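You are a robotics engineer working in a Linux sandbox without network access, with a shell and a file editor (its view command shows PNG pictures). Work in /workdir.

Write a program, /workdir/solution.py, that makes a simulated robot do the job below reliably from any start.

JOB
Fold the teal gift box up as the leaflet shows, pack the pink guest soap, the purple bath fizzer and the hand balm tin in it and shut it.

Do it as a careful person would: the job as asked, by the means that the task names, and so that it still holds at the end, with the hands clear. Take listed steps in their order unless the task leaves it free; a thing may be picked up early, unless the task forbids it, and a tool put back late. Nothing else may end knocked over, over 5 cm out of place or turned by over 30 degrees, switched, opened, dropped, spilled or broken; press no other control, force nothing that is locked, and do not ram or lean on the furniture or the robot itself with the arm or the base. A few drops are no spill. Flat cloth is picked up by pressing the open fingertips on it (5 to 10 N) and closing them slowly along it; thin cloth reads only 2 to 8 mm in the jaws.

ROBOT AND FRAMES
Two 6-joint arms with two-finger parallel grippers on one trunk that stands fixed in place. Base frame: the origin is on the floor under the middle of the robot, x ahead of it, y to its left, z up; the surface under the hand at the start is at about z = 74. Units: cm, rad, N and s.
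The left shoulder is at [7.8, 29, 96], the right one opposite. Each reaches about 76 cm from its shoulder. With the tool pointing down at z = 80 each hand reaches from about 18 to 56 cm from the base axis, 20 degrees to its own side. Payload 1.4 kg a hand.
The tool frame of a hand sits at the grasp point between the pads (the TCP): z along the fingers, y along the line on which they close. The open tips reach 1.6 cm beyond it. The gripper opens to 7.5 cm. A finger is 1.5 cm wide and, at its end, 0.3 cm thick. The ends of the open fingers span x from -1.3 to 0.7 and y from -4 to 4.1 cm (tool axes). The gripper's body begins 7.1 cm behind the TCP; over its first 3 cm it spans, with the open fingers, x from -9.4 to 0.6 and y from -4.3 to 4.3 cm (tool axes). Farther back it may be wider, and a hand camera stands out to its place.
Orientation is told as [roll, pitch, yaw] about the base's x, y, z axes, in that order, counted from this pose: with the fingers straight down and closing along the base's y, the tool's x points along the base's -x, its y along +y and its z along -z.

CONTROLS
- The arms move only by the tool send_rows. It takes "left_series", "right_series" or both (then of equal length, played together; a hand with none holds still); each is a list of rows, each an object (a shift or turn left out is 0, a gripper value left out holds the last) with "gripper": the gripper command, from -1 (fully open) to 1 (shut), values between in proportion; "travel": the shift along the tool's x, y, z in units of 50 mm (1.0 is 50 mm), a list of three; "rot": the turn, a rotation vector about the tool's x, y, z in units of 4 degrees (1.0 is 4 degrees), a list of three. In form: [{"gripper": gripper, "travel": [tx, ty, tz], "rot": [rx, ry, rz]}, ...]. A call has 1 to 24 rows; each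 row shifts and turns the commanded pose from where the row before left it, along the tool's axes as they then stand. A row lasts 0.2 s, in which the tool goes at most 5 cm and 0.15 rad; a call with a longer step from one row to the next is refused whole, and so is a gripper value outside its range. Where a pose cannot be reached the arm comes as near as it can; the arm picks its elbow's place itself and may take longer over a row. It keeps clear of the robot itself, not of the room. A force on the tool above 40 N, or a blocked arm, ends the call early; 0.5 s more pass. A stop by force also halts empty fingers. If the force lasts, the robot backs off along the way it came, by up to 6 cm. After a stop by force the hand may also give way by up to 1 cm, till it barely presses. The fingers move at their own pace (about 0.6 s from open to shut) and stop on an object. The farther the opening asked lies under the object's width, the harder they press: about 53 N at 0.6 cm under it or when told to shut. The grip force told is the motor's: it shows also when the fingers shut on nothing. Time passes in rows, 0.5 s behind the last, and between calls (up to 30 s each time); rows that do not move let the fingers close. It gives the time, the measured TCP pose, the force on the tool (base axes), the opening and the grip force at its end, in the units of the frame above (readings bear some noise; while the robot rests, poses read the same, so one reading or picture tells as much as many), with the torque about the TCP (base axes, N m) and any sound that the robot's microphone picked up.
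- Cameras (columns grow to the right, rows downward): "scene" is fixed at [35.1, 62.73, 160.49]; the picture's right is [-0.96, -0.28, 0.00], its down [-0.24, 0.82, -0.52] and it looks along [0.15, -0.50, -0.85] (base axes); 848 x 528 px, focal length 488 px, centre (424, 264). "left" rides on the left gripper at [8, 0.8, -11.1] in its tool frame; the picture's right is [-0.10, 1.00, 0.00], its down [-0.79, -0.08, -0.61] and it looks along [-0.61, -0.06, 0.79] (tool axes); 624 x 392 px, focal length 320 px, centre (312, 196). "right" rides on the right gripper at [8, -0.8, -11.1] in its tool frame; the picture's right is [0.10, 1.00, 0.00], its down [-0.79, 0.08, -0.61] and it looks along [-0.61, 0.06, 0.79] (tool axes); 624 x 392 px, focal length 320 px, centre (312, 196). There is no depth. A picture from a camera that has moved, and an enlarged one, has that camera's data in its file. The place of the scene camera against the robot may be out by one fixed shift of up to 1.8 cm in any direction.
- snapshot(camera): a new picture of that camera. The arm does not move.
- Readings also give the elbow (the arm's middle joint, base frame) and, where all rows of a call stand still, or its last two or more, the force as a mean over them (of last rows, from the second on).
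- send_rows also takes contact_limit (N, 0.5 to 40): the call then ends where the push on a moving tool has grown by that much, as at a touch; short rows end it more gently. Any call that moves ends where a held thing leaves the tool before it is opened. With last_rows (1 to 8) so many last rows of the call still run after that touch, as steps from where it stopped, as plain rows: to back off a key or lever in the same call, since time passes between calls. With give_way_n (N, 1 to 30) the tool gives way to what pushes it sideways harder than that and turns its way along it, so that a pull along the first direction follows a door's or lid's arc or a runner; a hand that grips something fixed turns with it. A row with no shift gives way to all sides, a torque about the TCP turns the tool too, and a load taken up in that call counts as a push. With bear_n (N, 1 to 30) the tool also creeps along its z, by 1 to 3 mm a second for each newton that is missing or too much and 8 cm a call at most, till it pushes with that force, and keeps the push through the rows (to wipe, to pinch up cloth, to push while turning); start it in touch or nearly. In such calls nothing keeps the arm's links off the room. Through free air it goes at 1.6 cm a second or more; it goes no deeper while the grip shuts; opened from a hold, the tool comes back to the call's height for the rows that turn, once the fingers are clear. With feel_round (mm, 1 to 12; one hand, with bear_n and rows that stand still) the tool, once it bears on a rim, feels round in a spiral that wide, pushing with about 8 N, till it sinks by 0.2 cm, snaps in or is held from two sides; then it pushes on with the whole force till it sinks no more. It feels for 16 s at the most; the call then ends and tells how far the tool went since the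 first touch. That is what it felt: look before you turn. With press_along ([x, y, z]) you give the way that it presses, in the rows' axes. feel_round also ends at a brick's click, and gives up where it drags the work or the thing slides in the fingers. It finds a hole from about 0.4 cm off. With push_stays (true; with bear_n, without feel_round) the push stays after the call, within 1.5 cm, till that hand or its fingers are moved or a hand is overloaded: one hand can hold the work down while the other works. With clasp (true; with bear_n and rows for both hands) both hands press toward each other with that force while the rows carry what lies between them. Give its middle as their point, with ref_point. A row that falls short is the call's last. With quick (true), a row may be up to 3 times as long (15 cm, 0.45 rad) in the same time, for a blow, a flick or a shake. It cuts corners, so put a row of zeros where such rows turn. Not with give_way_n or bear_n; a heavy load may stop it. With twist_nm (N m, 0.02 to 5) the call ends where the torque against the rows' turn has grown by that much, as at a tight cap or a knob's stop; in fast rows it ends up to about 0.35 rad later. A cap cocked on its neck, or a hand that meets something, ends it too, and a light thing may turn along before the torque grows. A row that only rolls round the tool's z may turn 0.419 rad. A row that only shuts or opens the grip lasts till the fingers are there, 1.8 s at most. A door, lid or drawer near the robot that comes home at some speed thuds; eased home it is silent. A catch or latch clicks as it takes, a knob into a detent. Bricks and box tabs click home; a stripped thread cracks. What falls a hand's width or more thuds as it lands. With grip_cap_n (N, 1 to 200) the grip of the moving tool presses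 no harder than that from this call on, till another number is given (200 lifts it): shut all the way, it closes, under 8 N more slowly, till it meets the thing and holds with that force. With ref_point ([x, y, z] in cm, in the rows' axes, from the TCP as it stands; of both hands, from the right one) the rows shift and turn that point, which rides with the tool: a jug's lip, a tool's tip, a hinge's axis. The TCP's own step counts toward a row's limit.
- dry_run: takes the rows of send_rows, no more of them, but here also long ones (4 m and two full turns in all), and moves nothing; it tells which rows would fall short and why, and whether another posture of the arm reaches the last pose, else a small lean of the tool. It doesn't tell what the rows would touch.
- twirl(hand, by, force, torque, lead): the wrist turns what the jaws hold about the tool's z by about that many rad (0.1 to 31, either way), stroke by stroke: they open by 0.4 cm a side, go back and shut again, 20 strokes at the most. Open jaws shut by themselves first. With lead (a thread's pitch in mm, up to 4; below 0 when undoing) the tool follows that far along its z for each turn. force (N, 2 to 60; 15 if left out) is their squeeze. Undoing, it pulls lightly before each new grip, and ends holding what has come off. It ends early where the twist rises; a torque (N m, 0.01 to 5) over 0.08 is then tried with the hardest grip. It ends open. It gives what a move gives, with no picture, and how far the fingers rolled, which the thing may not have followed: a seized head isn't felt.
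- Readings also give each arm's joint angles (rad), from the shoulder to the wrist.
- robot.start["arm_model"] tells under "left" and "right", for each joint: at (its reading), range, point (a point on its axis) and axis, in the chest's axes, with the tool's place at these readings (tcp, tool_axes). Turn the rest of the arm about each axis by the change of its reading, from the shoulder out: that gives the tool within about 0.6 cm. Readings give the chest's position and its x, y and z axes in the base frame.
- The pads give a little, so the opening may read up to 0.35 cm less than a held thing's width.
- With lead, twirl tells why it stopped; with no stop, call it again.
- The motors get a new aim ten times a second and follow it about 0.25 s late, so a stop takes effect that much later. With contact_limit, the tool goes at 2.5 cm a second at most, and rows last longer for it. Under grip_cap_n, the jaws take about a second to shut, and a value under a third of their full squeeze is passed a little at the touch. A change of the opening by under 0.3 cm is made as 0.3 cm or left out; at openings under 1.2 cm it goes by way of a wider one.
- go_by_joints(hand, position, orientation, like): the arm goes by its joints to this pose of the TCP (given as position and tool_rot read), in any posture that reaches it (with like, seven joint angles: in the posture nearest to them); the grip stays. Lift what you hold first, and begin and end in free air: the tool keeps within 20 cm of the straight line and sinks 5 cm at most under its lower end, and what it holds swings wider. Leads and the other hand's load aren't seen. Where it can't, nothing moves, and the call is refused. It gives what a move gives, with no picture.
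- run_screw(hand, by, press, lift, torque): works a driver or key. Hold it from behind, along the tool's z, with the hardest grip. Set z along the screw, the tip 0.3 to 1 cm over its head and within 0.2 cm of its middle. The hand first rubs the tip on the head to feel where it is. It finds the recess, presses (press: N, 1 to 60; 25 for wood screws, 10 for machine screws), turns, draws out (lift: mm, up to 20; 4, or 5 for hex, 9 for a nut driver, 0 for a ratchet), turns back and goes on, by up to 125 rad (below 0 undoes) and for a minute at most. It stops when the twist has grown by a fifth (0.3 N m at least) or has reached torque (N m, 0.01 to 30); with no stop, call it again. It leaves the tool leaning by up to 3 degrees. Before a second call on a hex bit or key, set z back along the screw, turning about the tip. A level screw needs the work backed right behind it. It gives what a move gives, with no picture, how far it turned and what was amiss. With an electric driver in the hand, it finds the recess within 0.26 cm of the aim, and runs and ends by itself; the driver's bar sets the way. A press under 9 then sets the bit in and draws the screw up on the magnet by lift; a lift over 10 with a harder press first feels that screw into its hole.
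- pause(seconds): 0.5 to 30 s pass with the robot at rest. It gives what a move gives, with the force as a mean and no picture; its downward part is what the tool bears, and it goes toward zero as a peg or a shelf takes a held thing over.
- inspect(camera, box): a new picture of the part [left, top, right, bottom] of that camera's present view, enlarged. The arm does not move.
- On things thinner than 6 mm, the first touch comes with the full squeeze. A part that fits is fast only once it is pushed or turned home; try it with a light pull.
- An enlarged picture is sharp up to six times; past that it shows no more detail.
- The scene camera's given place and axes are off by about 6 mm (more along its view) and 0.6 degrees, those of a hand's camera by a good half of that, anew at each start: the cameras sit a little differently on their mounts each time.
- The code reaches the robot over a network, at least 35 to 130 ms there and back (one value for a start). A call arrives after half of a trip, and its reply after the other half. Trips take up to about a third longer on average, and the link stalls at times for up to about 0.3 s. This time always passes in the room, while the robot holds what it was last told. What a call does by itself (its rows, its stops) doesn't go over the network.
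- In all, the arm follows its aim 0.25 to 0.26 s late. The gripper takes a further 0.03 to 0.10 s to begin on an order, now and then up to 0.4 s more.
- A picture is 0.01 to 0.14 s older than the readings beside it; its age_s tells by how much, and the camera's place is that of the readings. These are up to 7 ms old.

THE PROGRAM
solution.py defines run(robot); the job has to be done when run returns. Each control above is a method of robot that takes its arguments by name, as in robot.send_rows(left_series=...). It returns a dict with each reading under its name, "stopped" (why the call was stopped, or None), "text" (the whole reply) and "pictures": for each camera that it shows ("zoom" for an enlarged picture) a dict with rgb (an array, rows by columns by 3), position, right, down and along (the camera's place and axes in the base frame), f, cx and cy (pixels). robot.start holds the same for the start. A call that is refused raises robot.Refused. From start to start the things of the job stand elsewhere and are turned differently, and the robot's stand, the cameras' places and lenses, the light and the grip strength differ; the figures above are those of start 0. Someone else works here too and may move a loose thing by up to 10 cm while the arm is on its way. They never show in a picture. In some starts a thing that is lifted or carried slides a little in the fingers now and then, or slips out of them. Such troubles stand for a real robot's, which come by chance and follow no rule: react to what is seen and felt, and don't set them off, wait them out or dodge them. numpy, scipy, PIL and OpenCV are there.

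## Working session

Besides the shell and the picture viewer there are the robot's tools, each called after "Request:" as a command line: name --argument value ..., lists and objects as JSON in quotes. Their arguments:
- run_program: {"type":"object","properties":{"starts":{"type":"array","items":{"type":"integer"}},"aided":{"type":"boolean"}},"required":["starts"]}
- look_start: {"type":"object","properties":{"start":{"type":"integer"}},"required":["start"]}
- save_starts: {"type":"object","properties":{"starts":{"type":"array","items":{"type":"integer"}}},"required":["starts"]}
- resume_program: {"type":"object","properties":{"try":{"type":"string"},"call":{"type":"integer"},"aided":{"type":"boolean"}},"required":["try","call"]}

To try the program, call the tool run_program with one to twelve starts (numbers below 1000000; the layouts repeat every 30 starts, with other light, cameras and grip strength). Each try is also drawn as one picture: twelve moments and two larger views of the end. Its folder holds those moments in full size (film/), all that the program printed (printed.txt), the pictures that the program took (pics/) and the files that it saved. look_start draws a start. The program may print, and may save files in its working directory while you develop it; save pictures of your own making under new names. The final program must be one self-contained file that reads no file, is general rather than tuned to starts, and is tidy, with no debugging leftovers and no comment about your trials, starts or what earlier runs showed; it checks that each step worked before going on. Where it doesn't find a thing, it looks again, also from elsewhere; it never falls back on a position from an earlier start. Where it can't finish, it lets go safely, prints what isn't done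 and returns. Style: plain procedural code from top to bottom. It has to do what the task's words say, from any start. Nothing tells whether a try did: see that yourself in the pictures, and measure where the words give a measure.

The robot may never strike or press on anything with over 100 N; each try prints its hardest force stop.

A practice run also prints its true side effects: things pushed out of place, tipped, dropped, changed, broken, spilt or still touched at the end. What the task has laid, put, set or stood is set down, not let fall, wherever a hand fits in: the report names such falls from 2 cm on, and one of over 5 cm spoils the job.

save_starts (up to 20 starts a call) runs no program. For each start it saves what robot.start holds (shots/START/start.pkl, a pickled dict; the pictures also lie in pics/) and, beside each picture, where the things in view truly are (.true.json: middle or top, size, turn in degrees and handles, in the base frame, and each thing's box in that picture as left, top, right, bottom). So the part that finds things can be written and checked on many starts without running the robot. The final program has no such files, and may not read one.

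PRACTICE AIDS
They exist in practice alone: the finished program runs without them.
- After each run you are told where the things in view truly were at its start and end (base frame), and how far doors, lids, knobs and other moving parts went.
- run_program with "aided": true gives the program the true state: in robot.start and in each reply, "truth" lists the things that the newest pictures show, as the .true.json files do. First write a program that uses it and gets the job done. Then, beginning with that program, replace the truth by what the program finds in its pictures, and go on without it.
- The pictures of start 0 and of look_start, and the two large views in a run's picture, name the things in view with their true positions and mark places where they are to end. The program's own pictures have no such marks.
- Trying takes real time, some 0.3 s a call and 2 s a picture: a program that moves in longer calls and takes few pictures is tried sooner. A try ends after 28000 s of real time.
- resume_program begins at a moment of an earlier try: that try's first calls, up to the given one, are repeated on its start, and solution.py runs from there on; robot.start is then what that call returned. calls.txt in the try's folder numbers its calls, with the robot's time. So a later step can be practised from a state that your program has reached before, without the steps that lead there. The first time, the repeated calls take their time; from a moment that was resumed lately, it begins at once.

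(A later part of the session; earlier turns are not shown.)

```bash
cd /workdir && cat src/i_fold.py
```

```text
# ---------------------------------------------------------------- handling the card

def way(rig, hand, point, rot, push=NO_PUSH, width=None, tip=None):
    """A waypoint from the fingertip's place, the tool's axes and the force in the box frame."""
    return rig["box"] @ tool_at(point, rot, rig["tip"][hand] if tip is None else tip), rig["box"][:3, :3] @ push, width


def tip_now(rig, hand):
    return apply(inv(rig["box"]) @ actual(rig, hand), rig["tip"][hand])


def spoke(out, angle):
    """Direction of a panel that has turned up from the direction `out`, and the direction in which it turns on."""
    c, s = heading(angle)[:2]
    return out * c + UP * s, UP * c - out * s


def leaning_out(rig, hand, point, rot, tip):
    """The tool's axes in the box frame, leant away from the shoulder as far as it takes to reach the point."""
    away = bearing(apply(rig["box"], point)[:2] - SHOULDER[hand]) - yaw_of(rig["box"])
    for lean in range(0, 28, 3):
        if reaches(rig, hand, rig["box"] @ tool_at(point, swing(rot, lean, away), tip)):
            return swing(rot, lean, away)
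    return rot


def hold_down(rig, hand, at, rot, force):
    """Presses a point of the blank onto the table with the shut fingertips."""
    point = np.array([*at, 0.3])
    name = next(name for name, panel in PANELS.items() if inside(point[None, :2], panel["outline"]))
    rig["tip"][hand] = low_corner(rot)
    rot = leaning_out(rig, hand, point, rot, rig["tip"][hand])
    transit(rig, {hand: way(rig, hand, apply(panel_poses(rig["folds"])[name], point) + 1.5 * UP, rot, width=0),
                  other(hand): lookout(rig, other(hand), 28, HOME[other(hand)][1] - 14 * SIDE[hand])})
    glide(rig, {hand: [way(rig, hand, point, rot), way(rig, hand, point, rot, -force * UP)]}, 0.8)
    if abs(tip_now(rig, hand)[2] - 0.3) > 1.2:
        raise RuntimeError("the card isn't held down")


def arc(rig, hand, centre, out, radius, rot, angles, forces):
    """Waypoints on which a fingertip pushes a panel round its crease."""
    path = []
    for t in np.linspace(0, 1, int(abs(angles[1] - angles[0]) / 12) + 2)[1:]:
        along, onward = spoke(out, np.interp(t, (0, 1), angles))
        path.append(way(rig, hand, centre + along * radius - onward * THICK / 2, rot, onward * np.interp(t, (0, 1), forces)))
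    return path


def catch_edge(rig, hand, edge, out, rot, width, push):
    """Sets the inside of one open finger against an edge of the card. Gives the fingertip's place."""
    rig["tip"][hand] = low_corner(rot, width / 2 * np.sign(rot[:, 1] @ out))
    flat = edge[2] < 1.4
    start = edge + 1.8 * out - (edge[2] + 0.17 if flat else 0.9) * UP
    transit(rig, {hand: way(rig, hand, start + 1.8 * UP, rot, width=width)})
    if not flat:
        glide(rig, {hand: [way(rig, hand, start, rot), way(rig, hand, start - 1.8 * out, rot)]}, 1)
        return tip_now(rig, hand)
    glide(rig, {hand: [way(rig, hand, start, rot), way(rig, hand, start, rot, -3 * UP)]}, 1)
    down = tip_now(rig, hand)
    past = np.r_[(edge - 1.2 * out)[:2], down[2]]
    weight = -2.5 * UP * (on_table(rig, apply(rig["box"], edge)) > 0)
    glide(rig, {hand: [way(rig, hand, down, rot, weight - 2 * out), way(rig, hand, past, rot, weight - 2.5 * out)]}, 0.8)
    stuck = (down - tip_now(rig, hand)) @ out < 1
    for force in (3, 3.5, -1.5, push) if stuck else (push,):
        glide(rig, {hand: [way(rig, hand, (*tip_now(rig, hand)[:2], down[2]), rot, 0.6 * weight - force * out)]}, 0.8)
    if abs((tip_now(rig, hand) - edge) @ out) > 1.2:
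        raise RuntimeError("the finger missed the card's edge")
    return tip_now(rig, hand)


def raise_panel(rig, hand, name, crease, length, rot, width, push, radius):
    """Takes a panel by its free edge and turns it up. Gives a point of its crease, its direction when flat, and the tool's axes."""
    out, begin = cross(PANELS[name]["axis"], UP) * -1, max(rig["folds"][name], 0)
    centre = np.array([*crease, THICK / 2])
    side = np.sign(rot[:, 1] @ out)
    rot = leaning_out(rig, hand, centre + (length + 1.8) * out, rot, low_corner(rot, width / 2 * side))
    if begin < 20:
        centre, begin = catch_edge(rig, hand, centre + length * out, out, rot, width, push) - length * out, 0
    else:
        catch_edge(rig, hand, centre + length * spoke(out, min(begin, 80))[0], out, rot, width, push)
    path = []
    for angle in (5, 10, 15, 20, 20, 30, 35, 35, 50, 60, 70, 80):
        along, onward = spoke(out, angle)
        late = np.clip((angle - 35) / 45, 0, 1)
        opening = width + late * (2.5 - width)
        force = onward * push / 5 * min(0.3 + angle / 4, 4.5 - late) - along * push * np.clip((60 - angle) / 40, 0, 1)
        tip = low_corner(rot, opening / 2 * side)
        if angle >= min(begin, 80):
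            path.append(way(rig, hand, centre + along * (length + late * (radius - length)), rot, force, opening, tip))
    glide(rig, {hand: path}, 0.6)
    rig["tip"][hand] = tip
    return np.r_[centre[:2], 0.2], out, rot


def tip_angle(rig, hand, centre, out):
    """How far the fingertip has come round a crease."""
    offset = tip_now(rig, hand) - centre
    return 90 - bearing((offset[2], offset @ out))


def push_over(rig, hand, centre, out, radius, rot, goal):
    """Pushes a raised panel on round its crease in short steps, each from where the fingertip has got to."""
    angle = push = 0
    for _ in range(16):
        before, angle = angle, tip_angle(rig, hand, centre, out)
        force = felt(rig, hand) @ rig["box"][:3, :3] @ spoke(out, angle)[1]
        if angle > goal - 5 or force > 9:
            return
        along, onward = spoke(out, min(angle + 65 / radius, goal + 3))
        push = max(force, 2.5, (push + 1) * (angle < before + 4))
        glide(rig, {hand: [way(rig, hand, centre + radius * along, rot, push * onward)]}, 1.5)


def pinch_pose(folds, name, point, into, camera):
    """Tool pose in the box frame that has a panel between its fingers. `point`, the fingers' direction
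    `into` and the side that the camera is on are given on the flat blank."""
    z = heading(into)
    x = cross(UP, z) * np.sign(cross(UP, z)[:2] @ camera)
    return panel_poses(folds)[name] @ pose(np.stack([x, cross(z, x), z], axis=1), (*point, THICK / 2))


def pinch(rig, hand, T, force):
    rig["tip"][hand] = TIP
    transit(rig, {hand: plain(backed(T, 4), 4.5)})
    glide(rig, {hand: [plain(T)]}, 1.5)
    if not 0.1 < grip(rig, hand, 0, grip_cap_n=force) < 0.7:
        raise RuntimeError("the card isn't in the fingers")


def pinch_side(rig, hand, side, v, lean):
    """Takes a side wall. Gives the tool's pose in the box frame."""
    name = "side" + "+-"[side < 0]
    held = pinch_pose({**rig["folds"], name: 89}, name, (14.4 * side, v), 90 + side * (90 + lean * SIDE[hand]), (0, SIDE[hand]))
    pinch(rig, hand, rig["box"] @ held, 25)
    return held


def drag_once(rig, goal):
    y = (rig["box"][1, 3], goal[1, 3])
    hand = "left" if sum(y) > 0 else "right"
    make_room(rig, hand, min(y) if hand == "left" else max(y))
    held = pinch_side(rig, hand, -1, 2, 34 if rig["folds"]["back"] > 8 else 20)
    try:
        glide(rig, {hand: [plain(blend(rig["box"], goal, t) @ held) for t in np.linspace(0, 1, 5)]}, 1.2)
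    finally:
        now = actual(rig, hand) @ inv(held)
        rig["box"] = flat_pose(*now[:2, 3], yaw_of(now))
    let_go(rig, hand)


def drag_box(rig, goal):
    """Draws the box by its near side wall till it is at its place."""
    for _ in range(4):
        if misplacement(rig["box"], goal) < 0.8:
            return
        carry_out(rig, "moving the box", lambda: drag_once(rig, goal), {})
    raise RuntimeError("the box didn't come to its place")


def break_crease(rig, name, holder, at, rot, side):
    """Holds a panel down and tips the rest of the box up, so that the panel's edge stays a little off the table."""
    hand = other(holder)
    hold_down(rig, holder, at, rot, 16)
    held = pinch_side(rig, hand, side, *((2, 46) if name == "flap" else (5, 40)))
    angles = np.r_[np.linspace(0, 37, 5), 37, 37, np.linspace(37, 0, 5)]
    glide(rig, {hand: [(rig["box"] @ hinge(name, -a) @ held, 0.8 * UP * (k < 7), None) for k, a in enumerate(angles)]})
    let_go(rig, hand)


# ---------------------------------------------------------------- the leaflet's steps

def tip_blank(rig, side):
    """Holds one side wall down and lifts the blank's other edge, which starts that wall's crease."""
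    hand = "left" if side < 0 else "right"
    out, face = heading(90 + 90 * side), 180 + 90 * side
    hold_down(rig, other(hand), (11.5 * side, side), aim(face + 180, 20, face), 12)
    edge, rot = np.array([-14.9 * side, -2 * side, THICK / 2]), swing(aim(face, 27.5 + 2.5 * side, face + 180), 8, 90 - 90 * side)
    rot = leaning_out(rig, hand, edge + 1.8 * out, rot, low_corner(rot, 3.75 * np.sign(rot[:, 1] @ out)))
    centre = catch_edge(rig, hand, edge, out, rot, 7.5, 4.5) - 24.55 * out
    path = []
    for angle, lift in ((1, 0.5), (5, 0.8), (15, 1.2), (30, 1.2), (30, 1.2), (30, 1.2), (15, 0.6), (4, 0)):
        along, onward = spoke(out, angle)
        path.append(way(rig, hand, centre + 24.55 * along, rot, lift * onward - 4.5 * along))
    glide(rig, {hand: path}, 1.1)
    glide(rig, {hand: [way(rig, hand, tip_now(rig, hand) + 1.5 * out, rot)]}, 1)


def fold_side(rig, side):
    """Turns a side wall up and presses it far over, so that it springs back to upright."""
    if side < 0:
        hand, rot, width = "right", swing(aim(270, 30, 90), 15, 0), 4
        hold_down(rig, "left", (3, 2), swing(aim(90, 35, 270), 20, 180), 20)
    else:
        hand, rot, width = "left", swing(aim(90, 25, 270), 10, 180), 7
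        hold_down(rig, "right", (-2, 1), swing(aim(270, 20, 90), 30, 0), 20)
    centre, out, rot = raise_panel(rig, hand, "side" + "+-"[side < 0], (9.65 * side, 3 * side), 5.25, rot, width, 5, 4.1)
    push_over(rig, hand, centre, out, 4.2, rot, 130)
    for force, rows in ((12, 1), (17, 1), (21, 1), (25, 1), (25, 5)):
        along, onward = spoke(out, min(tip_angle(rig, hand, centre, out) + 5, 163))
        glide(rig, {hand: [way(rig, hand, centre + 4.3 * along, rot, force * unit(onward - 0.3 * UP))] * rows}, 0.8)
    glide(rig, {hand: arc(rig, hand, centre, out, 4.3, rot, (150, 140), (3, 3))
                + arc(rig, hand, centre, out, 4.3, rot, (140, 75), (2, 0))}, 1)


def fold_ear(rig, side, end):
    """Twists an ear far inward, so that it springs back to square."""
    hand, wall = "left" if end > 0 else "right", "side" + "+-"[side < 0]
    name = ("back" if end > 0 else "front") + " ear" + wall[-1]

    def held(angle, wall_angle=88):
        point, into = ((14.85, 12.1 * end), 180 + 6 * end) if side > 0 else ((-14.4, 10.9 * end), 0)
        return rig["box"] @ pinch_pose({wall: wall_angle, name: angle}, name, point, into, (0, end * side))

    hold_down(rig, other(hand), (3, -16.7 * end), aim(180 + 90 * end, 35, 180 - 90 * end), 12)
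    now = held(rig["folds"][name], rig["folds"][wall])
    for begin in rig["folds"][name] + np.arange(0, 80, 4):
        if best_joints(rig, hand, backed(pose(held(begin)[:3, :3], now[:3, 3]), 2))[1] < 0.3:
            break
    pinch(rig, hand, pose(held(begin)[:3, :3], now[:3, 3]), 20)
    glide(rig, {hand: [plain(held(a)) for a in np.r_[np.arange(begin, 160, 14), 160, 160, np.linspace(160, 90, 6)]]}, 1.5)
    let_go(rig, hand, 2.5)


def raise_front(rig):
    """Pushes the inner wall up and over, which takes the front wall and its top along. The right hand stays on it, open."""
    hand, folds, rot = "right", rig["folds"], swing(aim(180, 25, 90), 8, 0)

    def on_inner(front, v, gap, moment=0):
        T = panel_poses({**folds, "front": front})["inner"]
        point = apply(T, (1.5 - front / 23, v, -gap))
        lever = max(3, (PANELS["front"]["crease"] - point) @ T[:3, 1])
        return way(rig, hand, (*point[:2], max(point[2], 0.3)), rot, T[:3, 2] * moment / lever + T[:3, 1] * moment / 14, 0)

    rig["tip"][hand] = TIP
    begin = folds["front"]
    start = on_inner(begin, -22 if begin < 25 else -18.5, 3)
    transit(rig, {hand: plain(raised(start[0], 2), 0)})
    glide(rig, {hand: [start, on_inner(begin, -17.4, 1.5)]
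                + [on_inner(a, np.interp(a, (50, 84), (-17.4, -16.2)), 0, 22) for a in np.linspace(min(begin + 8, 80), 84, 8)]}, 1)
    top, up, rot = np.array([-2, -8.15, 5.43]), tip_now(rig, hand), aim(180, 14, 0)
    radius, begin = np.linalg.norm((up - top)[1:]), bearing((top[1] - up[1], up[2] - top[2])) % 360
    push = 3 * spoke(heading(270), begin)[1]
    glide(rig, {hand: [way(rig, hand, up, rot, push), way(rig, hand, up, rot, push, 7.5, low_corner(rot, 3.8))]}, 0.6)
    rig["tip"][hand] = low_corner(rot, 4)
    radius = np.clip(radius, 2, 4)
    glide(rig, {hand: arc(rig, hand, top, heading(270), radius, rot, (min(begin, 165), 175), (22 / radius, 34 / radius))}, 1)


def straddle_front(rig):
    """Raises a front wall that has sprung back with its top bent: one finger behind it, the other over the inner wall."""
    hand, tilted, level = "right", swing(aim(180, 20, 90), 8, 0), aim(180, 14, 0)
    path = [way(rig, hand, (-2.4, v, z), rot, np.array([0, push, -press]), width, low_corner(rot, -width / 2))
            for v, z, rot, push, press, width in ((-13.5, 6, tilted, 0, 0, 7.5), (-13, 3, tilted, 0, 0, 7.5), (-11, 3, tilted, 0, 0, 7.5),
                                                  (-8.3, 4.4, tilted, 5.5, 0, 7.5), (-8.3, 4.4, tilted, 5.5, 0, 3.7),
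                                                  (-8.3, 4.4, level, 5.5, 3, 3.7), (-8.3, 3.4, level, 1.5, 6, 3.7))]
    rig["tip"][hand] = low_corner(tilted, -3.75)
    transit(rig, {hand: path[0]})
    glide(rig, {hand: path[1:]}, 0.7)


def roll_front(rig):
    """Raises the front wall, rolls its top over the ears and pinches the inner wall against it."""
    hand, rot = "right", aim(180, 14, 0)
    curled = rig["folds"]["front"] > 25 and rig["folds"]["top"] + rig["folds"]["inner"] > 85
    hold_down(rig, "left", (2, 2), aim(90, 40, 270), 22)
    (straddle_front if curled else raise_front)(rig)
    retreat(rig, "left", 12)
    for angle, force in ((5, 11), (30, 12), (50, 12), (65, 10), (72, 5), (72, 0))[2 * curled:]:
        v, z = (3.5 + angle / 90) * heading(-angle)[:2] + (-7.3, 5.5)
        width = v + 8.3 + np.interp(angle, (0, 72), (1, 0))
        rig["tip"][hand] = low_corner(rot, width / 2)
        try:
            glide(rig, {hand: [way(rig, hand, (-2.4, v, z), rot, -force * UP, width)]}, 0.5, grip_cap_n=55)
        except RuntimeError:                  # the card gives way between the jaws
            stay(rig)
    down = tip_now(rig, hand)
    rig["tip"][hand] = low_corner(rot)
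    glide(rig, {hand: [way(rig, hand, (down[0], -7.8, down[2]), rot, width=0)] * 3})


def press_top(rig, v, force):
    """Presses on the top of the double wall, with the fingertips set askew so that one of them meets it."""
    hand, rot = "right", aim(240, 5, 0)
    rig["tip"][hand] = TIP
    transit(rig, {hand: way(rig, hand, (0, v, 7), rot, width=2), "left": lookout(rig, "left", 26, 28)})
    glide(rig, {hand: [way(rig, hand, (0, v, 5.6), rot, -share * force * UP) for share in (0, 1, 1, 1, 1)]}, 0.8)
    glide(rig, {hand: [way(rig, hand, (0, v, 5.6), rot), way(rig, hand, (0, v, 9), rot)]}, 1.5)


def fold_front(rig):
    """Makes the double wall and, holding it lightly, pushes down on it till the inner wall's tabs click."""
    hand, rot = "right", aim(180, 14, 0)
    if rig["folds"]["front"] < 78:
        rig["clicks"] = 0
        roll_front(rig)
    else:
        rig["tip"][hand] = low_corner(rot)
        transit(rig, {hand: way(rig, hand, (0, -7.8, 7), rot, width=5)})
        glide(rig, {hand: [way(rig, hand, (0, -7.8, 2), rot)]}, 1.2)
    if not 0.7 < grip(rig, hand, 0, grip_cap_n=55) < 1.3:
        raise RuntimeError("the inner wall didn't come down")
    at = tip_now(rig, hand)[:2]
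    for force, squeeze in ((6, 7), (12, 7), (16, 7), (20, 7), (24, 7), (28, 7), (28, 5)):
        glide(rig, {hand: [way(rig, hand, (*at, tip_now(rig, hand)[2]), rot, -force * UP)] * 3}, 0.8, grip_cap_n=squeeze)
        if rig["clicks"] >= 2:
            break
    glide(rig, {hand: [plain(actual(rig, hand))]})
    let_go(rig, hand)
    press_top(rig, at[1], np.clip(force + 4, 22, 28))
    if rig["clicks"] < 2:
        raise RuntimeError("the tabs didn't click")


def fold_back(rig):
    """Holds the lid down and tips the tray up against the back wall; the tray then stays hanging."""
    hand, rot, path = "right", aim(180, 30, 90), []
    hold_down(rig, "left", (0, 16), aim(90, 35, 270), 20)
    rig["tip"][hand] = TIP
    for angle, lift, push, radius in [(0, 0, 0, 19), (0, 0, 0, 16.9), (0, 0.5, 5, 16.9), (0, 0.5, 5, 16.9)] + [
            (a, 1.7, 5, 16.9) for a in (5, 15, 30, 45, 60, 75, 92, 92, 92)] + [(70, 0.5, 3, 16.9), (50, 0, 2, 16.9), (48, 0, 0, 19)]:
        along, onward = spoke(heading(270), angle + 11.6)
        path.append(way(rig, hand, PANELS["back"]["crease"] + radius * along, rot, lift * onward - push * along, 0))
    transit(rig, {hand: path[0]})
    glide(rig, {hand: path[1:]}, 1.3)
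    retreat(rig, hand, 5)


def fold_lid_panel(rig, name):
    """Bends a wing or the flap of the lid. The flap keeps some spring, which later holds the lid shut."""
    hand, side = "left", -PANELS[name]["axis"][1]
    crease, rot = (((9.2 * side, 24.2), swing(aim(90, 36, 270), 12 if side > 0 else -7, 180)) if side else
                   ((3, 28.8), swing(aim(180, 25, 270), 8, 0)))
    hold_down(rig, "right", (2 if side < 0 else -1, 19), aim(180, 32, 90), 22)
    centre, out, rot = raise_panel(rig, hand, name, crease, 4.4, rot, 7, 5.5 if side else 6.5, 3.1)
    push_over(rig, hand, centre, out, 3.3, rot, 152 if side else 125)
    if side:
        glide(rig, {hand: [way(rig, hand, centre - 3 * out + 0.4 * UP, rot, -force * UP) for force in [4] + [10] * 16 + [3]]}, 1)
    glide(rig, {hand: arc(rig, hand, centre, out, 3.2, rot, (165, 82) if side else (125, 55), (2, 0))}, 1)


def set_tray_down(rig):
    """Rocks the hanging tray back onto its floor, which lifts the lid."""
    hand = "right"
    held = pinch_side(rig, hand, -1, 2, 35)
    glide(rig, {hand: [plain(rig["box"] @ hinge("back", a) @ held) for a in np.linspace(0, rig["folds"]["back"], 5)]}, 2)
    let_go(rig, hand)


def raise_lid(rig):
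    """The left hand brings the lid over, while the right stops the tray: one finger on the table, one at the front wall."""
    left, brace, back = aim(180, 45, 270), aim(180, 55, 90), heading(90)
    upper, stop = TIP + (0, 2.3 * np.sign(brace[2, 1]), 0), np.array([0, -10.6, 0])
    rig["tip"] = {"left": TIP, "right": upper * (1, -1, 1)}
    begin, bend = rig["folds"]["back"], rig["folds"]["lid"]

    def behind(angle, gap, moment):
        T = panel_poses({"back": angle, "lid": bend})["lid"]
        point = apply(T, (0, np.interp(angle + bend, (55, 88, 100), (26.4, 20.2, 15.5)), -gap))
        return way(rig, "left", point, left, T[:3, 2] * moment / max(4.5, (point - PANELS["back"]["crease"]) @ T[:3, 1]), 0)

    start = behind(begin, min(4, begin / 7), 0)
    transit(rig, {"left": plain(pose(None, 6 * rig["box"][:3, 1] + UP) @ start[0], 0),
                  "right": way(rig, "right", stop + (0, -2, 2), brace, width=4)})
    glide(rig, {"left": [start], "right": [way(rig, "right", stop + 0.6 * UP, brace), way(rig, "right", stop, brace),
                                           way(rig, "right", stop, brace, back - 12 * UP)]}, 1.3)
    glide(rig, {"left": [behind(angle, 0, 24) for angle in np.linspace(begin, 88, 12)]}, 1.5)
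    push_over(rig, "left", LID_CREASE, back, 6.2, left, 151)
    front, before = apply(inv(rig["box"]) @ actual(rig, "right"), upper)[1], tip_now(rig, "left")[1]
    glide(rig, {"right": [way(rig, "right", stop, brace)] + [way(rig, "right", stop + (0, -2, 2), brace)] * 4}, 1.5)
    rig["box"] = rig["box"] @ pose(None, np.clip(front + 8.3 + tip_now(rig, "left")[1] - before, -2.5, 1) * back)


def shut_lid(rig):
    """The right hand bends the flap in behind the front wall, and the left presses the lid home."""
    left, right, back = aim(180, 45, 270), aim(180, 25, 90), heading(90)
    raise_lid(rig)
    radius = np.clip(np.linalg.norm((tip_now(rig, "left") - LID_CREASE)[1:]), 5, 6.5)

    def on_lid(angle, force, outward=0.0):
        along, onward = spoke(back, 90 + angle)
        return way(rig, "left", LID_CREASE + radius * along - 0.45 * onward, left, force * onward + outward * along)

    def on_flap(angle, bend, force, below):
        edge = LID_CREASE + 15.3 * spoke(back, 90 + angle)[0] + 4.45 * spoke(back, 90 + angle + bend)[0]
        return way(rig, "right", edge - 0.45 * back - below * UP, right, force * back)

    rig["tip"]["right"] = TIP
    glide(rig, {"right": [way(rig, "right", (0, -14, 6), aim(180, 45, 90), width=0), on_flap(62, 20, 0, 3.5), on_flap(62, 53, 0, 1)]}, 1.5)
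    for angle, bend, force, below in ((62, 75, 3, 1), (62, 95, 4.5, 1), (63, 112, 5, 1), (67, 110, 5, 1),
                                      (72, 108, 5, 0.9), (76, 106, 5, 0), (80, 104, 4.5, -0.7), (82, 102, 4, -1)):
        glide(rig, {"right": [on_flap(angle, bend, force, below)], "left": [on_lid(angle, 4.3 + 0.3 * (angle - 62), 0.3 * force)]}, 0.8)
    glide(rig, {"right": [way(rig, "right", (0, -8, 8), right), way(rig, "right", (0, -12, 9), right)]}, 1.5)
    glide(rig, {"left": [on_lid(85, 10), on_lid(90, 14), on_lid(90, 14)]}, 0.8)
    glide(rig, {"left": [on_lid(90, 0), way(rig, "left", (0, 14, 16), left)]})
```

```bash
cd /workdir && cat src/f_look.py && cat src/d_move.py
```

```text
# ---------------------------------------------------------------- seeing the box

def climb(score, x, steps, halvings):
    """Changes one number at a time as long as the score rises, in ever smaller steps."""
    x, best = np.array(x, float), score(np.array(x, float))
    for level in range(halvings):
        for _ in range(8):
            before = best
            for move in np.diag(steps)[np.nonzero(steps)] / 2 ** level:
                for tried in (x + move, x - move):
                    value = score(tried)
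                    if value > best:
                        x, best = tried, value
                        break
            if best == before:
                break
    return x, best


def silhouette(picture, polygons):
    """Mask of what polygons in the base frame cover in a picture."""
    mask = np.zeros(picture["rgb"].shape[:2], np.uint8)
    places = np.round(pixels(picture, apply(inv(picture["pose"]), np.concatenate(polygons))) * 16).astype(np.int32)
    for polygon in np.split(places, np.cumsum([len(p) for p in polygons])[:-1]):
        cv2.fillConvexPoly(mask, cv2.convexHull(polygon), 1, shift=4)
    return mask


def card_evidence(rig, picture):
    """For each pixel a vote for or against card, and how much it looks like a cut edge amid card."""
    masks = colour_masks(picture, rig["wood"][picture["hand"]])
    ridge = cv2.morphologyEx(np.clip(tealness(picture), 0, 0.55), cv2.MORPH_BLACKHAT, np.ones((7, 7), np.uint8))
    return dict(picture, votes=masks["card"].astype(np.int8) - masks["brown"], ridge=cv2.GaussianBlur(ridge, (0, 0), 1.5))


def box_score(pictures, box, folds):
    poses = {name: box @ T for name, T in panel_poses(folds).items()}
    polygons = panel_corners(poses)
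    cut = ~RIM["crease"]
    each = np.array(list(poses.values()))[RIM["panel"][cut]]
    rim = np.einsum("nij,nj->ni", each[:, :3, :3], RIM["at"][cut]) + each[:, :3, 3]
    rim = rim[(each[:, 2, :3] * RIM["out"][cut]).sum(1) > 0.3]
    score = 0.0
    for picture in pictures:
        score += cv2.sumElems(picture["votes"] * silhouette(picture, polygons).view(np.int8))[0]
        if len(rim):
            score += 50 * sample(picture["ridge"], pixels(picture, apply(inv(picture["pose"]), rim))).sum()
    return score


def fit_box(pictures, box, folds, names, cost):
    """Fits the box's place and the named creases' angles, at a cost for each degree of change.
    Gives the score, the place and all angles."""
    def state(x):
        return box @ pose(None, (*x[:2], 0)) @ about(MIDDLE, UP * np.radians(x[2])), {**folds, **dict(zip(names, x[3:]))}

    def score(x):
        return box_score(pictures, *state(x)) - cost * np.abs(x - first)[3:].sum() - 100 * np.maximum(lowest - x[3:], 0).sum()

    first = np.r_[0, 0, 0, [folds[name] for name in names]]
    lowest = np.array([-60 if "ear" in name else 0 for name in names])
    x, _ = climb(score, first, np.r_[2, 2, 6, np.zeros(len(names))], 4)
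    for k, low in enumerate(lowest, 3):
        x = max([x] + [np.r_[x[:k], angle, x[k + 1:]] for angle in range(low, 130, 6)], key=score)
    x, best = climb(score, x, np.r_[0.4, 0.4, 1.2, np.full(len(names), 8)], 4)
    return best, *state(x)


def agreement(pictures, box, folds):
    """The share of the card, as seen or as modelled, on which the two agree."""
    polygons = [apply(box, corners) for corners in panel_corners(panel_poses(folds))]
    votes = np.array([picture["votes"] for picture in pictures])
    model = np.array([silhouette(picture, polygons) for picture in pictures]) > 0
    return (model & (votes > 0)).sum() / ((votes > 0).sum() + (model & (votes < 0)).sum() + 1)


def look(rig, expected):
    """Finds the box's place and the angles of the creases in `expected`, which may as well be unchanged."""
    guesses = [rig["folds"] | expected] + [rig["folds"]] * bool(expected)
    guesses = [folds | {"hanging": rocked} for folds in guesses for rocked in (False, True) if 8 < folds["back"] < 50 or not rocked]
    names = [name for name in CREASES if name in expected or name == "back" and rig["folds"][name] > 8]
    for attempt, (ahead, left) in enumerate(((0, 0), (8, 12), (8, -14))):
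        transit(rig, {hand: lookout(rig, hand, x + ahead, y + left) for hand, (x, y) in HOME.items()})
        pictures = [card_evidence(rig, take(rig, hand)) for hand in HANDS]
        _, box, folds = max((fit_box(pictures, rig["box"], guess, names, 0.3) for guess in guesses), key=lambda fit: fit[0])
        if agreement(pictures, box, folds) < 0.8:
            turned = [box @ about(MIDDLE, UP * np.radians(angle)) for angle in (0, -40, 40)]
            _, box, folds = max((fit_box(pictures, B, folds, CREASES, 12) for B in turned), key=lambda fit: fit[0])
        if agreement(pictures, box, folds) >= 0.8 - 0.05 * attempt:
            rig["box"], rig["folds"] = box, folds
            return
    raise RuntimeError("the box can't be made out")


def carry_out(rig, what, work, goal, place=None):
    """Does a step and looks at the result, a few times if need be. The goal gives for some
    creases the least, the usual and the greatest angle; `place` first puts the box where it is needed."""
    for _ in range(4):
        if place:
            place()
        try:
            work()
            trouble = None
        except RuntimeError as error:
            trouble = error
            stand_clear(rig)
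        look(rig, {name: usual for name, (_, usual, _) in goal.items()})
        wrong = [f"{name} at {rig['folds'][name]:.0f} degrees" for name, (low, _, high) in goal.items()
                 if not low <= rig["folds"][name] <= high]
        if not trouble and not wrong:
            return
        print(f"Trouble with {what}: {trouble or ', '.join(wrong)}.")
    raise RuntimeError(f"{what} didn't work")


# ---------------------------------------------------------------- moving

STIFFNESS = np.array([80.0, 80, 80, 10, 10, 10])          # of the joints' control, N m per rad
FLEX = np.radians([0.15, 0.05, 0.02, 0.6, 0.55, 0.4])      # beyond the motors, rad per N m
FRICTION = np.array([0.4, 0.7, 0.7, 0.06, 0.06, 0.06])    # N m
NO_PUSH = np.zeros(3)


def connect(robot):
    """All that the program knows of the robot, the table, the box and the things to pack."""
    start = robot.start
    return {"robot": robot, "reply": start, "clicks": 0,
            "arm": {h: make_arm(start, h) for h in HANDS},
            "command": {h: read_pose(start, h) for h in HANDS},
            "width": {h: start[h + "_grip_width"] for h in HANDS},
            "aim": {}, "unsure": set(), "tip": {h: TIP for h in HANDS},
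            "dq": {h: np.zeros(6) for h in HANDS}, "mount": {h: np.zeros(6) for h in HANDS},
            "cast": {}, "wood": {}, "folds": dict.fromkeys(CREASES, 0.0) | {"hanging": False}, "things": {}}


def motor_torque(rig, hand):
    q = read_joints(rig["reply"], hand)
    return STIFFNESS * (solve_joints(rig["arm"][hand], rig["command"][hand], q)[0] - q)


def joints(rig, hand):
    """The true joint angles."""
    return read_joints(rig["reply"], hand) + rig["dq"][hand] - FLEX * motor_torque(rig, hand)


def actual(rig, hand):
    arm, reply = rig["arm"][hand], rig["reply"]
    return forward(arm, joints(rig, hand))[0] @ inv(forward(arm, read_joints(reply, hand))[0]) @ read_pose(reply, hand)


def levers(arm, q, tip):
    """Joint torques (N m) per newton at the fingertips."""
    T, points, axes = forward(arm, q)
    return np.cross(axes, apply(T, tip) - points) / 100


def felt(rig, hand):
    """The force that the fingertips exert, from how far the joints lag behind their command."""
    lever = levers(rig["arm"][hand], read_joints(rig["reply"], hand), rig["tip"][hand])
    return np.linalg.lstsq(lever / FRICTION[:, None], motor_torque(rig, hand) / FRICTION, rcond=None)[0]


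def aimed(rig, hand):
    return rig["aim"].get(hand) or (actual(rig, hand), NO_PUSH, rig["width"][hand])


def limits(rig, hand):
    """The range of the true joint angles that moves are planned in: short of the ends, the elbow never straight."""
    span = rig["arm"][hand]["range"] + rig["dq"][hand][:, None] + (0.05, -0.05)
    span[2, 0] = 0.55
    return span


def command_for(rig, hand, q, push):
    """The pose to command so that the arm stands at the true joint angles q and exerts the force `push`."""
    arm = rig["arm"][hand]
    return forward(arm, q - rig["dq"][hand] + levers(arm, q, rig["tip"][hand]) @ push * (1 / STIFFNESS + FLEX))[0]


def rows_between(A, B, step=4.9, twist=0.145):
    d = inv(A) @ B
    return max(1, int(np.ceil(max(np.linalg.norm(d[:3, 3]) / step, np.linalg.norm(turn_vec(d[:3, :3])) / twist) - 1e-6)))


def send(rig, commands, **options):
    """Plays equally long lists of (commanded pose, opening) for one or both hands."""
    rows, poses = {h: [] for h in commands}, {h: [rig["command"][h]] for h in commands}
    for goals in zip(*commands.values()):
        count = max(rows_between(poses[h][-1], goal) for h, (goal, _) in zip(commands, goals))
        for hand, (goal, width) in zip(commands, goals):
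            first, rig["width"][hand] = poses[hand][-1], width
            for t in (np.arange(count) + 1) / count:
                poses[hand].append(blend(first, goal, t))
                step = inv(poses[hand][-2]) @ poses[hand][-1]
                rows[hand].append({"travel": (step[:3, 3] / 5).tolist(), "gripper": float(np.clip(1 - width / 3.75, -1, 1)),
                                   "rot": (np.degrees(turn_vec(step[:3, :3])) / 4).tolist()})
    for first in range(0, len(rows[hand]), 24):
        reply = rig["reply"] = rig["robot"].send_rows(**{h + "_series": r[first:first + 24] for h, r in rows.items()}, **options)
        short = re.search(r"\(row (\d+):[^)]*short by ([\d.]+) cm", reply["text"])
        for hand in commands:
            rig["command"][hand] = poses[hand][:first + 25][-1]
            if short:
                A, B = poses[hand][first + int(short[1]) - 1:][:2]
                rig["command"][hand] = blend(B, A, min(1, float(short[2]) / max(0.1, np.linalg.norm(B[:3, 3] - A[:3, 3]))))
        if reply["stopped"]:
            rig["command"] = {h: read_pose(reply, h) for h in HANDS}
        rig["clicks"] += sum(line.count("click") for line in re.findall(r"heard: (.*)", reply["text"]))
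        if short or reply["stopped"]:
            rig["unsure"] = set(HANDS)
            rig["aim"].clear()
            raise RuntimeError(reply["stopped"] or "an arm fell short of its way")


def glide(rig, paths, step=2.5, **options):
    """Moves through waypoints (tool pose, force to exert, opening or None), `step` cm a row."""
    commands = {h: [] for h in paths}
    last = {h: aimed(rig, h) for h in paths}
    q = {h: joints(rig, h) for h in paths}
    for k in range(max(len(p) for p in paths.values())):
        goals = {h: p[min(k, len(p) - 1)] for h, p in paths.items()}
        goals = {h: (T, push, last[h][2] if width is None else width) for h, (T, push, width) in goals.items()}
        count = max(max(rows_between(last[h][0], goals[h][0], step, min(0.13, 0.08 * step + 0.03)),
                        int(np.ceil(np.linalg.norm(goals[h][1] - last[h][1]) / (4 * step)))) for h in paths)
        for h in paths:
            (A, push_a, width_a), (B, push_b, width_b) = last[h], goals[h]
            for t in (np.arange(count) + 1) / count:
                q[h] = solve_joints(rig["arm"][h], blend(A, B, t), q[h], limits(rig, h))[0]
                commands[h].append((command_for(rig, h, q[h], push_a + t * (push_b - push_a)), width_a + t * (width_b - width_a)))
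        last = goals
    rig["aim"].update(last)
    send(rig, commands, **options)


def best_joints(rig, hand, T, q=None):
    """Joint angles for a pose, with the wrist rolled whichever way reaches it, and their miss."""
    q = joints(rig, hand) if q is None else q
    best = None
    for roll in (q[5], -1.4, 0, 1.4):
        found = solve_joints(rig["arm"][hand], T, np.r_[q[:5], roll], limits(rig, hand))
        if best is None or found[1] < best[1] - 0.05:
            best = found
        if found[1] < 0.05:
            break
    return best


def reaches(rig, hand, T):
    q, miss = best_joints(rig, hand, T)
    return miss < 0.1 and q[2] > 0.7


def plain(T, width=None):
    return T, NO_PUSH, width


def transit(rig, goals):
    """Goes up till clear of the box, over to each goal by the joints, and down to it."""
    height = max(8, 3.5 + np.concatenate(panel_corners(panel_poses(rig["folds"])))[:, 2].max())
    paths = {}
    for hand, (T, _, width) in goals.items():
        arm, now = rig["arm"][hand], actual(rig, hand)
        first, last = (raised(P, max(0, TABLE + height + TIP[2] - P[2, 3])) for P in (now, T))
        qa = solve_joints(arm, first, joints(rig, hand), limits(rig, hand))[0]
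        qb = best_joints(rig, hand, last, qa)[0]
        paths[hand] = [plain(now), plain(forward(arm, qa)[0])]
        paths[hand] += [plain(forward(arm, qa + t * (qb - qa))[0], width) for t in (0.25, 0.5, 0.75, 1)] + [plain(T)] * 2
    glide(rig, paths, 3.5)


def make_room(rig, hand, y):
    """Parks the other hand, unless it is well clear of this one's work at y."""
    s = -SIDE[hand]
    if s * actual(rig, other(hand))[1, 3] < min(s * y + 24, 33):
        transit(rig, {other(hand): plain(tool_at((28, 35 * s, 94), aim(180 - 20 * s)))})


def grip(rig, hand, width, **options):
    """Moves the fingers alone, and gives the opening that they come to."""
    rig["aim"][hand] = (*aimed(rig, hand)[:2], width)
    send(rig, {hand: [(rig["command"][hand], width)]}, **options)
    return rig["reply"][hand + "_grip_width"]


def let_go(rig, hand, width=3.0):
    grip(rig, hand, width)
    glide(rig, {hand: [plain(backed(aimed(rig, hand)[0], 4))]}, 2)


def retreat(rig, hand, distance):
    now = actual(rig, hand)
    glide(rig, {hand: [plain(backed(now, 0.5)), plain(backed(now, distance))]})


def stay(rig):
    """Tells the arms to stand where they are, so that their commanded poses are known again after a stop."""
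    for hand in sorted(rig["unsure"], reverse=True):
        reply = rig["reply"]
        try:
            rig["reply"] = rig["robot"].go_by_joints(hand=hand, position=list(reply[hand + "_position"]),
                                                     orientation=list(reply[hand + "_tool_rot"]), like=list(reply[hand + "_joint angles"]))
        except rig["robot"].Refused:
            continue
        rig["command"][hand] = read_pose(reply, hand)
        rig["aim"].pop(hand, None)
        rig["unsure"].discard(hand)


def stand_clear(rig):
    """After a mishap: both hands let go and draw back."""
    for hand in ("right", "left") * 2:
        try:
            stay(rig)
            if actual(rig, hand)[2, 3] < TABLE + 8 or rig["reply"][hand + "_gripper_force"] > 3 or hand in rig["unsure"]:
                opening = rig["reply"][hand + "_grip_width"]
                grip(rig, hand, min(7.5, opening + 3.5) if opening > 0.1 else 1.2)
                retreat(rig, hand, 8)
        except RuntimeError as error:
            print(f"The {hand} hand was held up in drawing back: {error}")
    stay(rig)
```

```bash
cd /workdir && ./st.sh 073_start45 5.5 60; ./sm.sh 073; cat sm.sh st.sh lk.py
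```

```text
CP 5.5 call 355 t789 a wing
 797 hold_down:8 R[1.8 18.8 0.3] F[0.3 0.5 -22.8] box[0.3 0.3] -0 t27 back=26
 803 catch_edge:9 L[-15.5 24.6 -0.5] F[0. -0.4 -2.] box[0.3 0.3] -0 t27 
 805 catch_edge:13 L[-14.3 24.7 -0.2] F[4.2 -2.2 -7.7] box[0.3 0.3] -0 t27 
 806 catch_edge:16 L[-14.4 24.7 -0.4] F[6.2 -0.7 -2.8] box[0.3 0.3] -0 t27 
 810 raise_panel:19 L[-14.2 24.6 2.4] F[5.2 -0.2 0.] box[0.4 0.4] -0 t27 wing-=31
 811 push_over:10 L[-7.6 24.9 4.2] F[-0.3 0.3 1.5] box[0.4 0.4] -0 t27 wing-=12
 812 push_over:10 L[-6.2 25.3 2.3] F[0.3 -0.4 -2.] box[0.4 0.4] -0 t27 
 817 fold_lid_panel:9 L[-7.3 25.2 0.4] F[0.7 -0.9 -3.4] box[0.4 0.4] -0 t27 
 819 fold_lid_panel:10 L[-10.8 24.5 3.2] F[-0.2 0.7 2.] box[0.4 0.4] -0 t27 
 look370 [39. -6.7] -16 ag0.98 err[-0.3 -0.4] 0.1 wing-=13/12
!! Trouble with a wing: wing- at 13 degrees.
 834 hold_down:8 R[1.7 18.8 0.3] F[0.3 0.4 -22.7] box[0.4 0.4] 1 t27 
 840 catch_edge:9 L[-15.6 24.6 -0.4] F[0.3 -0.7 -2.5] box[0.4 0.4] 1 t27 
 842 catch_edge:13 L[-14.3 24.8 -0.1] F[4.4 -2.6 -7.6] box[0.4 0.4] 1 t27 
 843 catch_edge:16 L[-14.3 24.9 -0.3] F[6.1 -0.5 -2.6] box[0.4 0.4] 1 t27 
 848 raise_panel:19 L[-15. 24.9 2.5] F[6.1 -0.9 -1.5] box[0.4 0.4] 1 t27 wing-=40
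 849 push_over:10 L[-11.1 24.9 3.3] F[2.3 -0.5 0.1] box[0.4 0.4] 1 t27 wing-=18
 850 push_over:10 L[-7.5 25.5 4.1] F[0.2 -0.8 -1.2] box[0.4 0.4] 1 t27 
 851 push_over:10 L[-6.1 25.3 2.3] F[-0.3 -0. -0.3] box[0.4 0.4] 1 t27 
 856 fold_lid_panel:9 L[-7.3 25.3 0.4] F[0.7 -1. -3.6] box[0.4 0.4] 1 t27 
 858 fold_lid_panel:10 L[-10.4 24.6 3.1] F[-0.3 1. 2.8] box[0.4 0.4] 1 t27 
 look386 [39.1 -6.7] -15 ag0.98 err[-0.3 -0.3] 0.2 wing-=21/18
!! Trouble with a wing: wing- at 21 degrees.
 872 hold_down:8 R[1.7 19. 0.3] F[0.4 -0.2 -22.1] box[0.3 0.4] -0 t26 
 879 catch_edge:7 L[-13.2 24.4 0.8] F[-0.1 -0.3 -0.4] box[0.3 0.4] -0 t26 
 882 raise_panel:19 L[-12.2 24.4 3.1] F[4.3 -0.8 -1.2] box[0.3 0.4] -0 t26 wing-=66
 883 push_over:10 L[-9. 24.5 3.6] F[4.7 -1. -2.6] box[0.3 0.4] -0 t26 wing-=90
 883 push_over:10 L[-7.5 24.3 3.4] F[4. -0.2 -1.4] box[0.3 0.4] -0 t26 wing-=116
 884 push_over:10 L[-6.3 24.3 2.6] F[2.8 -0.4 -3.9] box[0.3 0.4] -0 t26 wing-=139
 885 push_over:10 L[-5.7 24.3 1.6] F[1.7 0. -3.8] box[0.3 0.4] -0 t26 wing-=158
 890 fold_lid_panel:9 L[-5.9 24.4 0.8] F[0.2 -0.5 -4.3] box[0.3 0.4] -0 t26 wing-=172
 892 fold_lid_panel:10 L[-9.9 24.1 3.1] F[-0.2 0.6 1.7] box[0.3 0.4] -0 t26 wing-=99
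 look401 [39. -6.8] -15 ag0.98 err[-0.4 -0.4] -0.1 wing-=99/99
CP 5.6 call 401 t898 a wing
 904 pinch:3 R[-9.7 2.7 3.6] F[0.5 1.1 -1.9] box[0.4 0.4] 0 t0 lid=4
 grip right 0.25
 909 drag_once:6 R[-8.7 -1.2 3.5] F[0.4 -1.2 0.7] box[1.7 0.1] 21 t0 back=24
 911 let_go:2 R[-10.2 0.1 6.5] F[-0.4 -1. 2.1] box[0.4 0.2] 0 t0 
 look410 [40.3 -7.3] 7 ag0.98 err[-0.4 -0.1] 0.7
 924 hold_down:8 R[-1.2 18.6 0.3] F[0.3 0.8 -23.7] box[0.5 0.1] 0 t25 lid=1
 930 catch_edge:9 L[15.5 24.3 0.3] F[0.4 -0.7 -4.4] box[0.5 0.1] 0 t25 
 931 catch_edge:13 L[14. 24.3 0.3] F[-4.2 0.3 -1.8] box[0.5 0.1] 0 t25 
 932 catch_edge:16 L[14. 24.3 0.3] F[-5.6 0. -1.5] box[0.5 0.1] 0 t25 
 936 raise_panel:19 L[13.4 24.3 3.] F[-4.9 0.3 0.8] box[0.5 0.1] 0 t25 wing+=53
 937 push_over:10 L[10.2 24.2 3.7] F[-5. 0.3 -0.2] box[0.5 0.1] 0 t25 wing+=82
 938 push_over:10 L[8.8 24.3 3.5] F[-4.5 0.1 -1.3] box[0.5 0.1] 0 t25 wing+=105
 938 push_over:10 L[7.1 24.3 2.6] F[-3.3 0.9 -1.4] box[0.5 0.1] 0 t25 wing+=140
 939 push_over:10 L[6.4 24.3 1.5] F[-0.8 0.2 -3.] box[0.5 0.1] 0 t25 wing+=161
 944 fold_lid_panel:9 L[6.3 24.3 0.9] F[0.7 -0.5 -4.4] box[0.5 0.1] 0 t25 wing+=172
 946 fold_lid_panel:10 L[10.2 24.1 3.2] F[-0.3 0.6 1.] box[0.5 0.1] 0 t25 wing+=100
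 look427 [40.4 -7.5] 7 ag0.98 err[-0.3 -0.2] -0.0 wing+=101/100
CP 5.7 call 427 t953 the flap
 960 hold_down:8 R[-1.3 18.6 0.3] F[0.6 1.2 -23.8] box[0.4 0.1] 1 t25 
 965 catch_edge:9 L[3. 35. 0.1] F[0.3 -0.6 -4.8] box[0.4 0.1] 1 t25 
 967 catch_edge:13 L[3.3 33.1 0.2] F[0. -4.5 -5.] box[0.4 0.1] 1 t25 
 968 catch_edge:16 L[3.2 33.1 0.2] F[-0.1 -6.4 -2.3] box[0.4 0.1] 1 t25 
 972 raise_panel:19 L[3.4 31.2 2.6] F[0.1 -4.5 -1.] box[0.4 0.1] 1 t25 flap=73
 972 push_over:10 L[3.4 27.9 3.4] F[-0.1 -4.2 -0.6] box[0.4 0.1] 1 t25 flap=106
 974 push_over:10 L[3.4 26.8 3.] F[-0.2 -3.3 -2.7] box[0.4 0.1] 1 t25 flap=127
 975 fold_lid_panel:10 L[3.4 30.5 2.7] F[-0.3 0.4 0.8] box[0.4 0.1] 1 t25 flap=66
== 073_start31
  box [54.1 24.7] 31 off [-0.1 -0.1 0.2] edge 34.9 4.5
   7.1@412 !! Trouble with the lid: lid at 110 degrees.
   7.1@412 !! The box is folded, packed and shut.
   strokes 4 agmin 0.96 side-=92/90 side+=93/91 be+=82/81 fe-=79/82 fe+=81/81 be-=84/81 front=89/90 back=28/25 wing-=100/99 wing+=98/99 flap=63/59 back=89/88 lid=110/95 flap=86/85 back=88/88 lid=92/93 flap=63/86
== 073_start32
   0  MISS right 0.5 [0.98, 0.65, 1.39, 0.95, 1.78, 1.98] transit:11<survey:13
  box [37.1 13.3] -27 off [-1. 0.2 0.1] edge 20.0 0.0
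   7.1@398 !! The box is folded, packed and shut.
   strokes 3 agmin 0.94 side-=90/91 side+=95/92 be+=83/81 fe-=79/82 fe+=81/81 be-=87/84 front=89/90 back=28/28 wing-=101/99 wing+=102/99 flap=72/68 back=90/88 lid=92/94 flap=59/85
== 073_start35
  box [40.2 14.4] -24 off [-0.1 0.4 0.6] edge 21.8 -4.0
   7.1@405 !! The box is folded, packed and shut.
   strokes 3 agmin 0.91 side-=90/91 side+=95/92 be+=84/81 fe-=77/81 fe+=80/81 be-=84/82 fe-=77/90 front=89/90 back=29/29 wing-=100/99 wing+=103/99 flap=69/66 back=89/88 lid=92/94 flap=61/86
== 073_start38
  box [53.7 31.1] 127 off [0.7 0.1 0.5] edge 28.8 -3.0
   6.0@397  STOP 937.8 stopped in row 4 (right hand): the held thing left the tool
   6.0@397 !! Trouble with the tin: stopped in row 4 (right hand): the held thing left the tool
   7.1@446 !! The box is folded, packed and shut.
   strokes 7 agmin 0.96 side-=91/92 side+=93/92 be+=81/80 fe-=82/82 fe+=79/81 be-=85/80 front=89/90 back=32/29 wing-=99/99 wing+=105/100 flap=65/56 lid=94/92 flap=86/88 back=85/88
== 073_start41
  box [53.5 13.8] 11 off [0.9 0.3 0.5] edge 25.8 -1.5
   7.1@422 !! The box is folded, packed and shut.
   strokes 3 agmin 0.96 side-=91/91 side+=94/92 be+=82/80 fe-=79/82 fe+=83/81 be-=84/84 front=93/90 back=30/28 wing-=102/100 wing+=103/99 flap=67/56 back=90/88 lid=92/93 flap=57/87
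== 073_start45
  box [49. 32.9] 152 off [-0.4 0.5 1.1] edge 30.8 -3.0
   5.5@355 !! Trouble with a wing: wing- at 13 degrees.
   5.5@355 !! Trouble with a wing: wing- at 21 degrees.
   7.1@484 !! Trouble with the lid: lid at 118 degrees.
   7.1@484 !! Trouble with the lid: lid at 121 degrees.
   7.1@484 !! Trouble with the lid: lid at 119 degrees.
   7.1@484 !! Trouble with the lid: lid at 119 degrees.
   7.1@484 !! Stopped, since the lid didn't work. Not done: shutting the box.
   strokes 10 agmin 0.96 side-=91/91 side+=92/92 be+=82/80 fe-=80/82 fe+=78/81 be-=88/81 front=90/90 back=31/28 wing-=13/12 wing-=21/18 wing-=99/99 wing+=101/100 flap=69/57 lid=118/94 flap=86/86 back=88/88 lid=121/92 flap=86/87 back=86/88 lid=119/93 flap=86/87 back=87/88 lid=119/93 flap=86/87 back=87/88
#!/bin/bash
# short summary of a run: troubles, misses, big look errors
n=$(ls -d /workdir/runs/* | tail -1 | xargs basename | cut -d_ -f1); n=${1:-$n}
python3 - $n <<'P'
import sys,glob,re,os
for d in sorted(glob.glob(f'/workdir/runs/{sys.argv[1]}*')):
    print('==',d.split('/')[-1]); cp='0'; vals=[]; ags=[]
    if not os.path.exists(d+'/log.txt'): print(open(d+'/printed.txt').read()); continue
    L=open(d+'/log.txt').read().split('\n')
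    for l in L:
        if l.startswith('CP'): cp=l.split()[1]+'@'+l.split()[3]
        elif l.startswith('box'): print(' ',l.split(' dq')[0])
        elif l.startswith('!!') or 'MISS' in l or 'FAILED' in l or ('STOP' in l and not(cp[:3]=='4.2' and 'left the' in l)) or ('SOUND' in l and 'click' not in l): print('  ',cp,re.sub(r'; the commanded.*','',l)[:150])
        m=re.match(r' look(\d+) .*ag([\d.]+)(?: err\[(\S+) (\S+)\] (\S+))?(.*)',l)
        if m:
            ags.append(float(m[2]))
            if m[3] and (abs(float(m[3]))>1 or abs(float(m[4]))>1 or abs(float(m[5]))>3): print('  ',cp,l[:120])
            vals+=[v for v in m[6].split() if not v.startswith(('top','inner')) and not(cp[0]=='2' and v[:2] in('fe','be'))]
    print('   strokes',sum('stroke' in l for l in L),'agmin',min(ags,default=0),' '.join(vals))
    if 'Traceback' in open(d+'/printed.txt').read(): print(open(d+'/printed.txt').read()[-600:])
P
#!/bin/bash
# st.sh RUN CP [lines]
grep -A${3:-14} "^CP $2 " /workdir/runs/$1/steps.txt | cut -c1-170
# replays saved looks: python3 lk.py RUN/look_NNN.pkl ... draws model outlines
from vm import *
import glob,time
def orig(f): return f.__closure__[0].cell_contents
def load(f):
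    d=pickle.load(open(f if f[0]=='/' else '/workdir/runs/'+f,'rb')); d['pics']=[unp(p) for p in d['pics']]; return d
def draw(p,box,folds,col,im):
    for c in panel_corners(panel_poses(folds)):
        cv2.polylines(im,[np.round(pixels(p,apply(inv(p['pose'])@box,c))*16).astype(np.int32)],True,col,1,cv2.LINE_AA,4)
if __name__=='__main__':
    rows=[]
    for f in sys.argv[1:]:
        d=load(f); pics=[card_evidence(d,p) for p in d['pics']]; T,A=d['truth']; row=[]
        print(f,d['expected'],'after',agreement(pics,*d['after']),box_score(pics,*d['after']))
        if T is not None: print('truth',agreement(pics,T,A),box_score(pics,T,A),{S.sh(k):(round(v),round(d['before'][1][k]),round(d['after'][1][k])) for k,v in A.items()})
        for p in pics:
            im=p['rgb'].copy(); draw(p,*d['after'],(255,0,0),im)
            if T is not None: draw(p,T,A,(255,255,0),im)
            row.append(im)
        rows.append(np.hstack(row))
    cv2.imwrite('/workdir/a.png',np.vstack(rows)[...,::-1])
```

```bash
cd /workdir && ls runs/073_start45 | tail -30 | tr '\n' ' '; ls runs/073_start45/look* | tail -4; f=$(ls runs/073_start45/look* | tail -4 | head -1); g=$(ls runs/073_start31/look* | tail -2 | head -1); python3 lk.py /workdir/$f /workdir/$g
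```

```text
look_427.pkl look_440.pkl look_449.pkl look_484.pkl look_510.pkl look_529.pkl look_548.pkl look_567.pkl map.pkl pics printed.txt solution.py steps.txt thing_036.pkl thing_038.pkl thing_040.pkl thing_048.pkl thing_050.pkl thing_058.pkl thing_060.pkl thing_067.pkl thing_069.pkl thing_077.pkl thing_451.pkl thing_453.pkl thing_461.pkl thing_463.pkl thing_471.pkl thing_473.pkl thing_481.pkl runs/073_start45/look_510.pkl
runs/073_start45/look_529.pkl
runs/073_start45/look_548.pkl
runs/073_start45/look_567.pkl
/workdir/runs/073_start45/look_510.pkl {'back': 89, 'lid': 92, 'flap': 86} after 0.9663502764718058 32329.238
truth 0.9430747881543594 31445.516 {'wing+': (99, 101, 101), 'lid': (94, 0, 118), 'be+': (90, 88, 88), 'flap': (86, 69, 86), 'back': (88, 26, 88), 'wing-': (98, 99, 99), 'side+': (89, 90, 90), 'be-': (90, 88, 88), 'side-': (90, 90, 90), 'fe+': (90, 90, 90), 'front': (90, 90, 90), 'top': (83, 90, 90), 'inner': (96, 90, 90), 'fe-': (90, 90, 90), 'hanging': (0, 0, 0)}
/workdir/runs/073_start31/look_438.pkl {'back': 89, 'lid': 92, 'flap': 86} after 0.9734438370657732 28165.457
truth 0.9473334266517357 27200.59 {'be-': (90, 88, 88), 'side-': (90, 90, 90), 'wing-': (98, 100, 100), 'back': (88, 25, 89), 'fe-': (90, 90, 90), 'lid': (95, 0, 110), 'front': (90, 90, 90), 'flap': (85, 63, 86), 'top': (84, 90, 90), 'be+': (90, 88, 88), 'wing+': (98, 98, 98), 'side+': (89, 90, 90), 'inner': (96, 90, 90), 'fe+': (90, 90, 90), 'hanging': (0, 0, 0)}
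```

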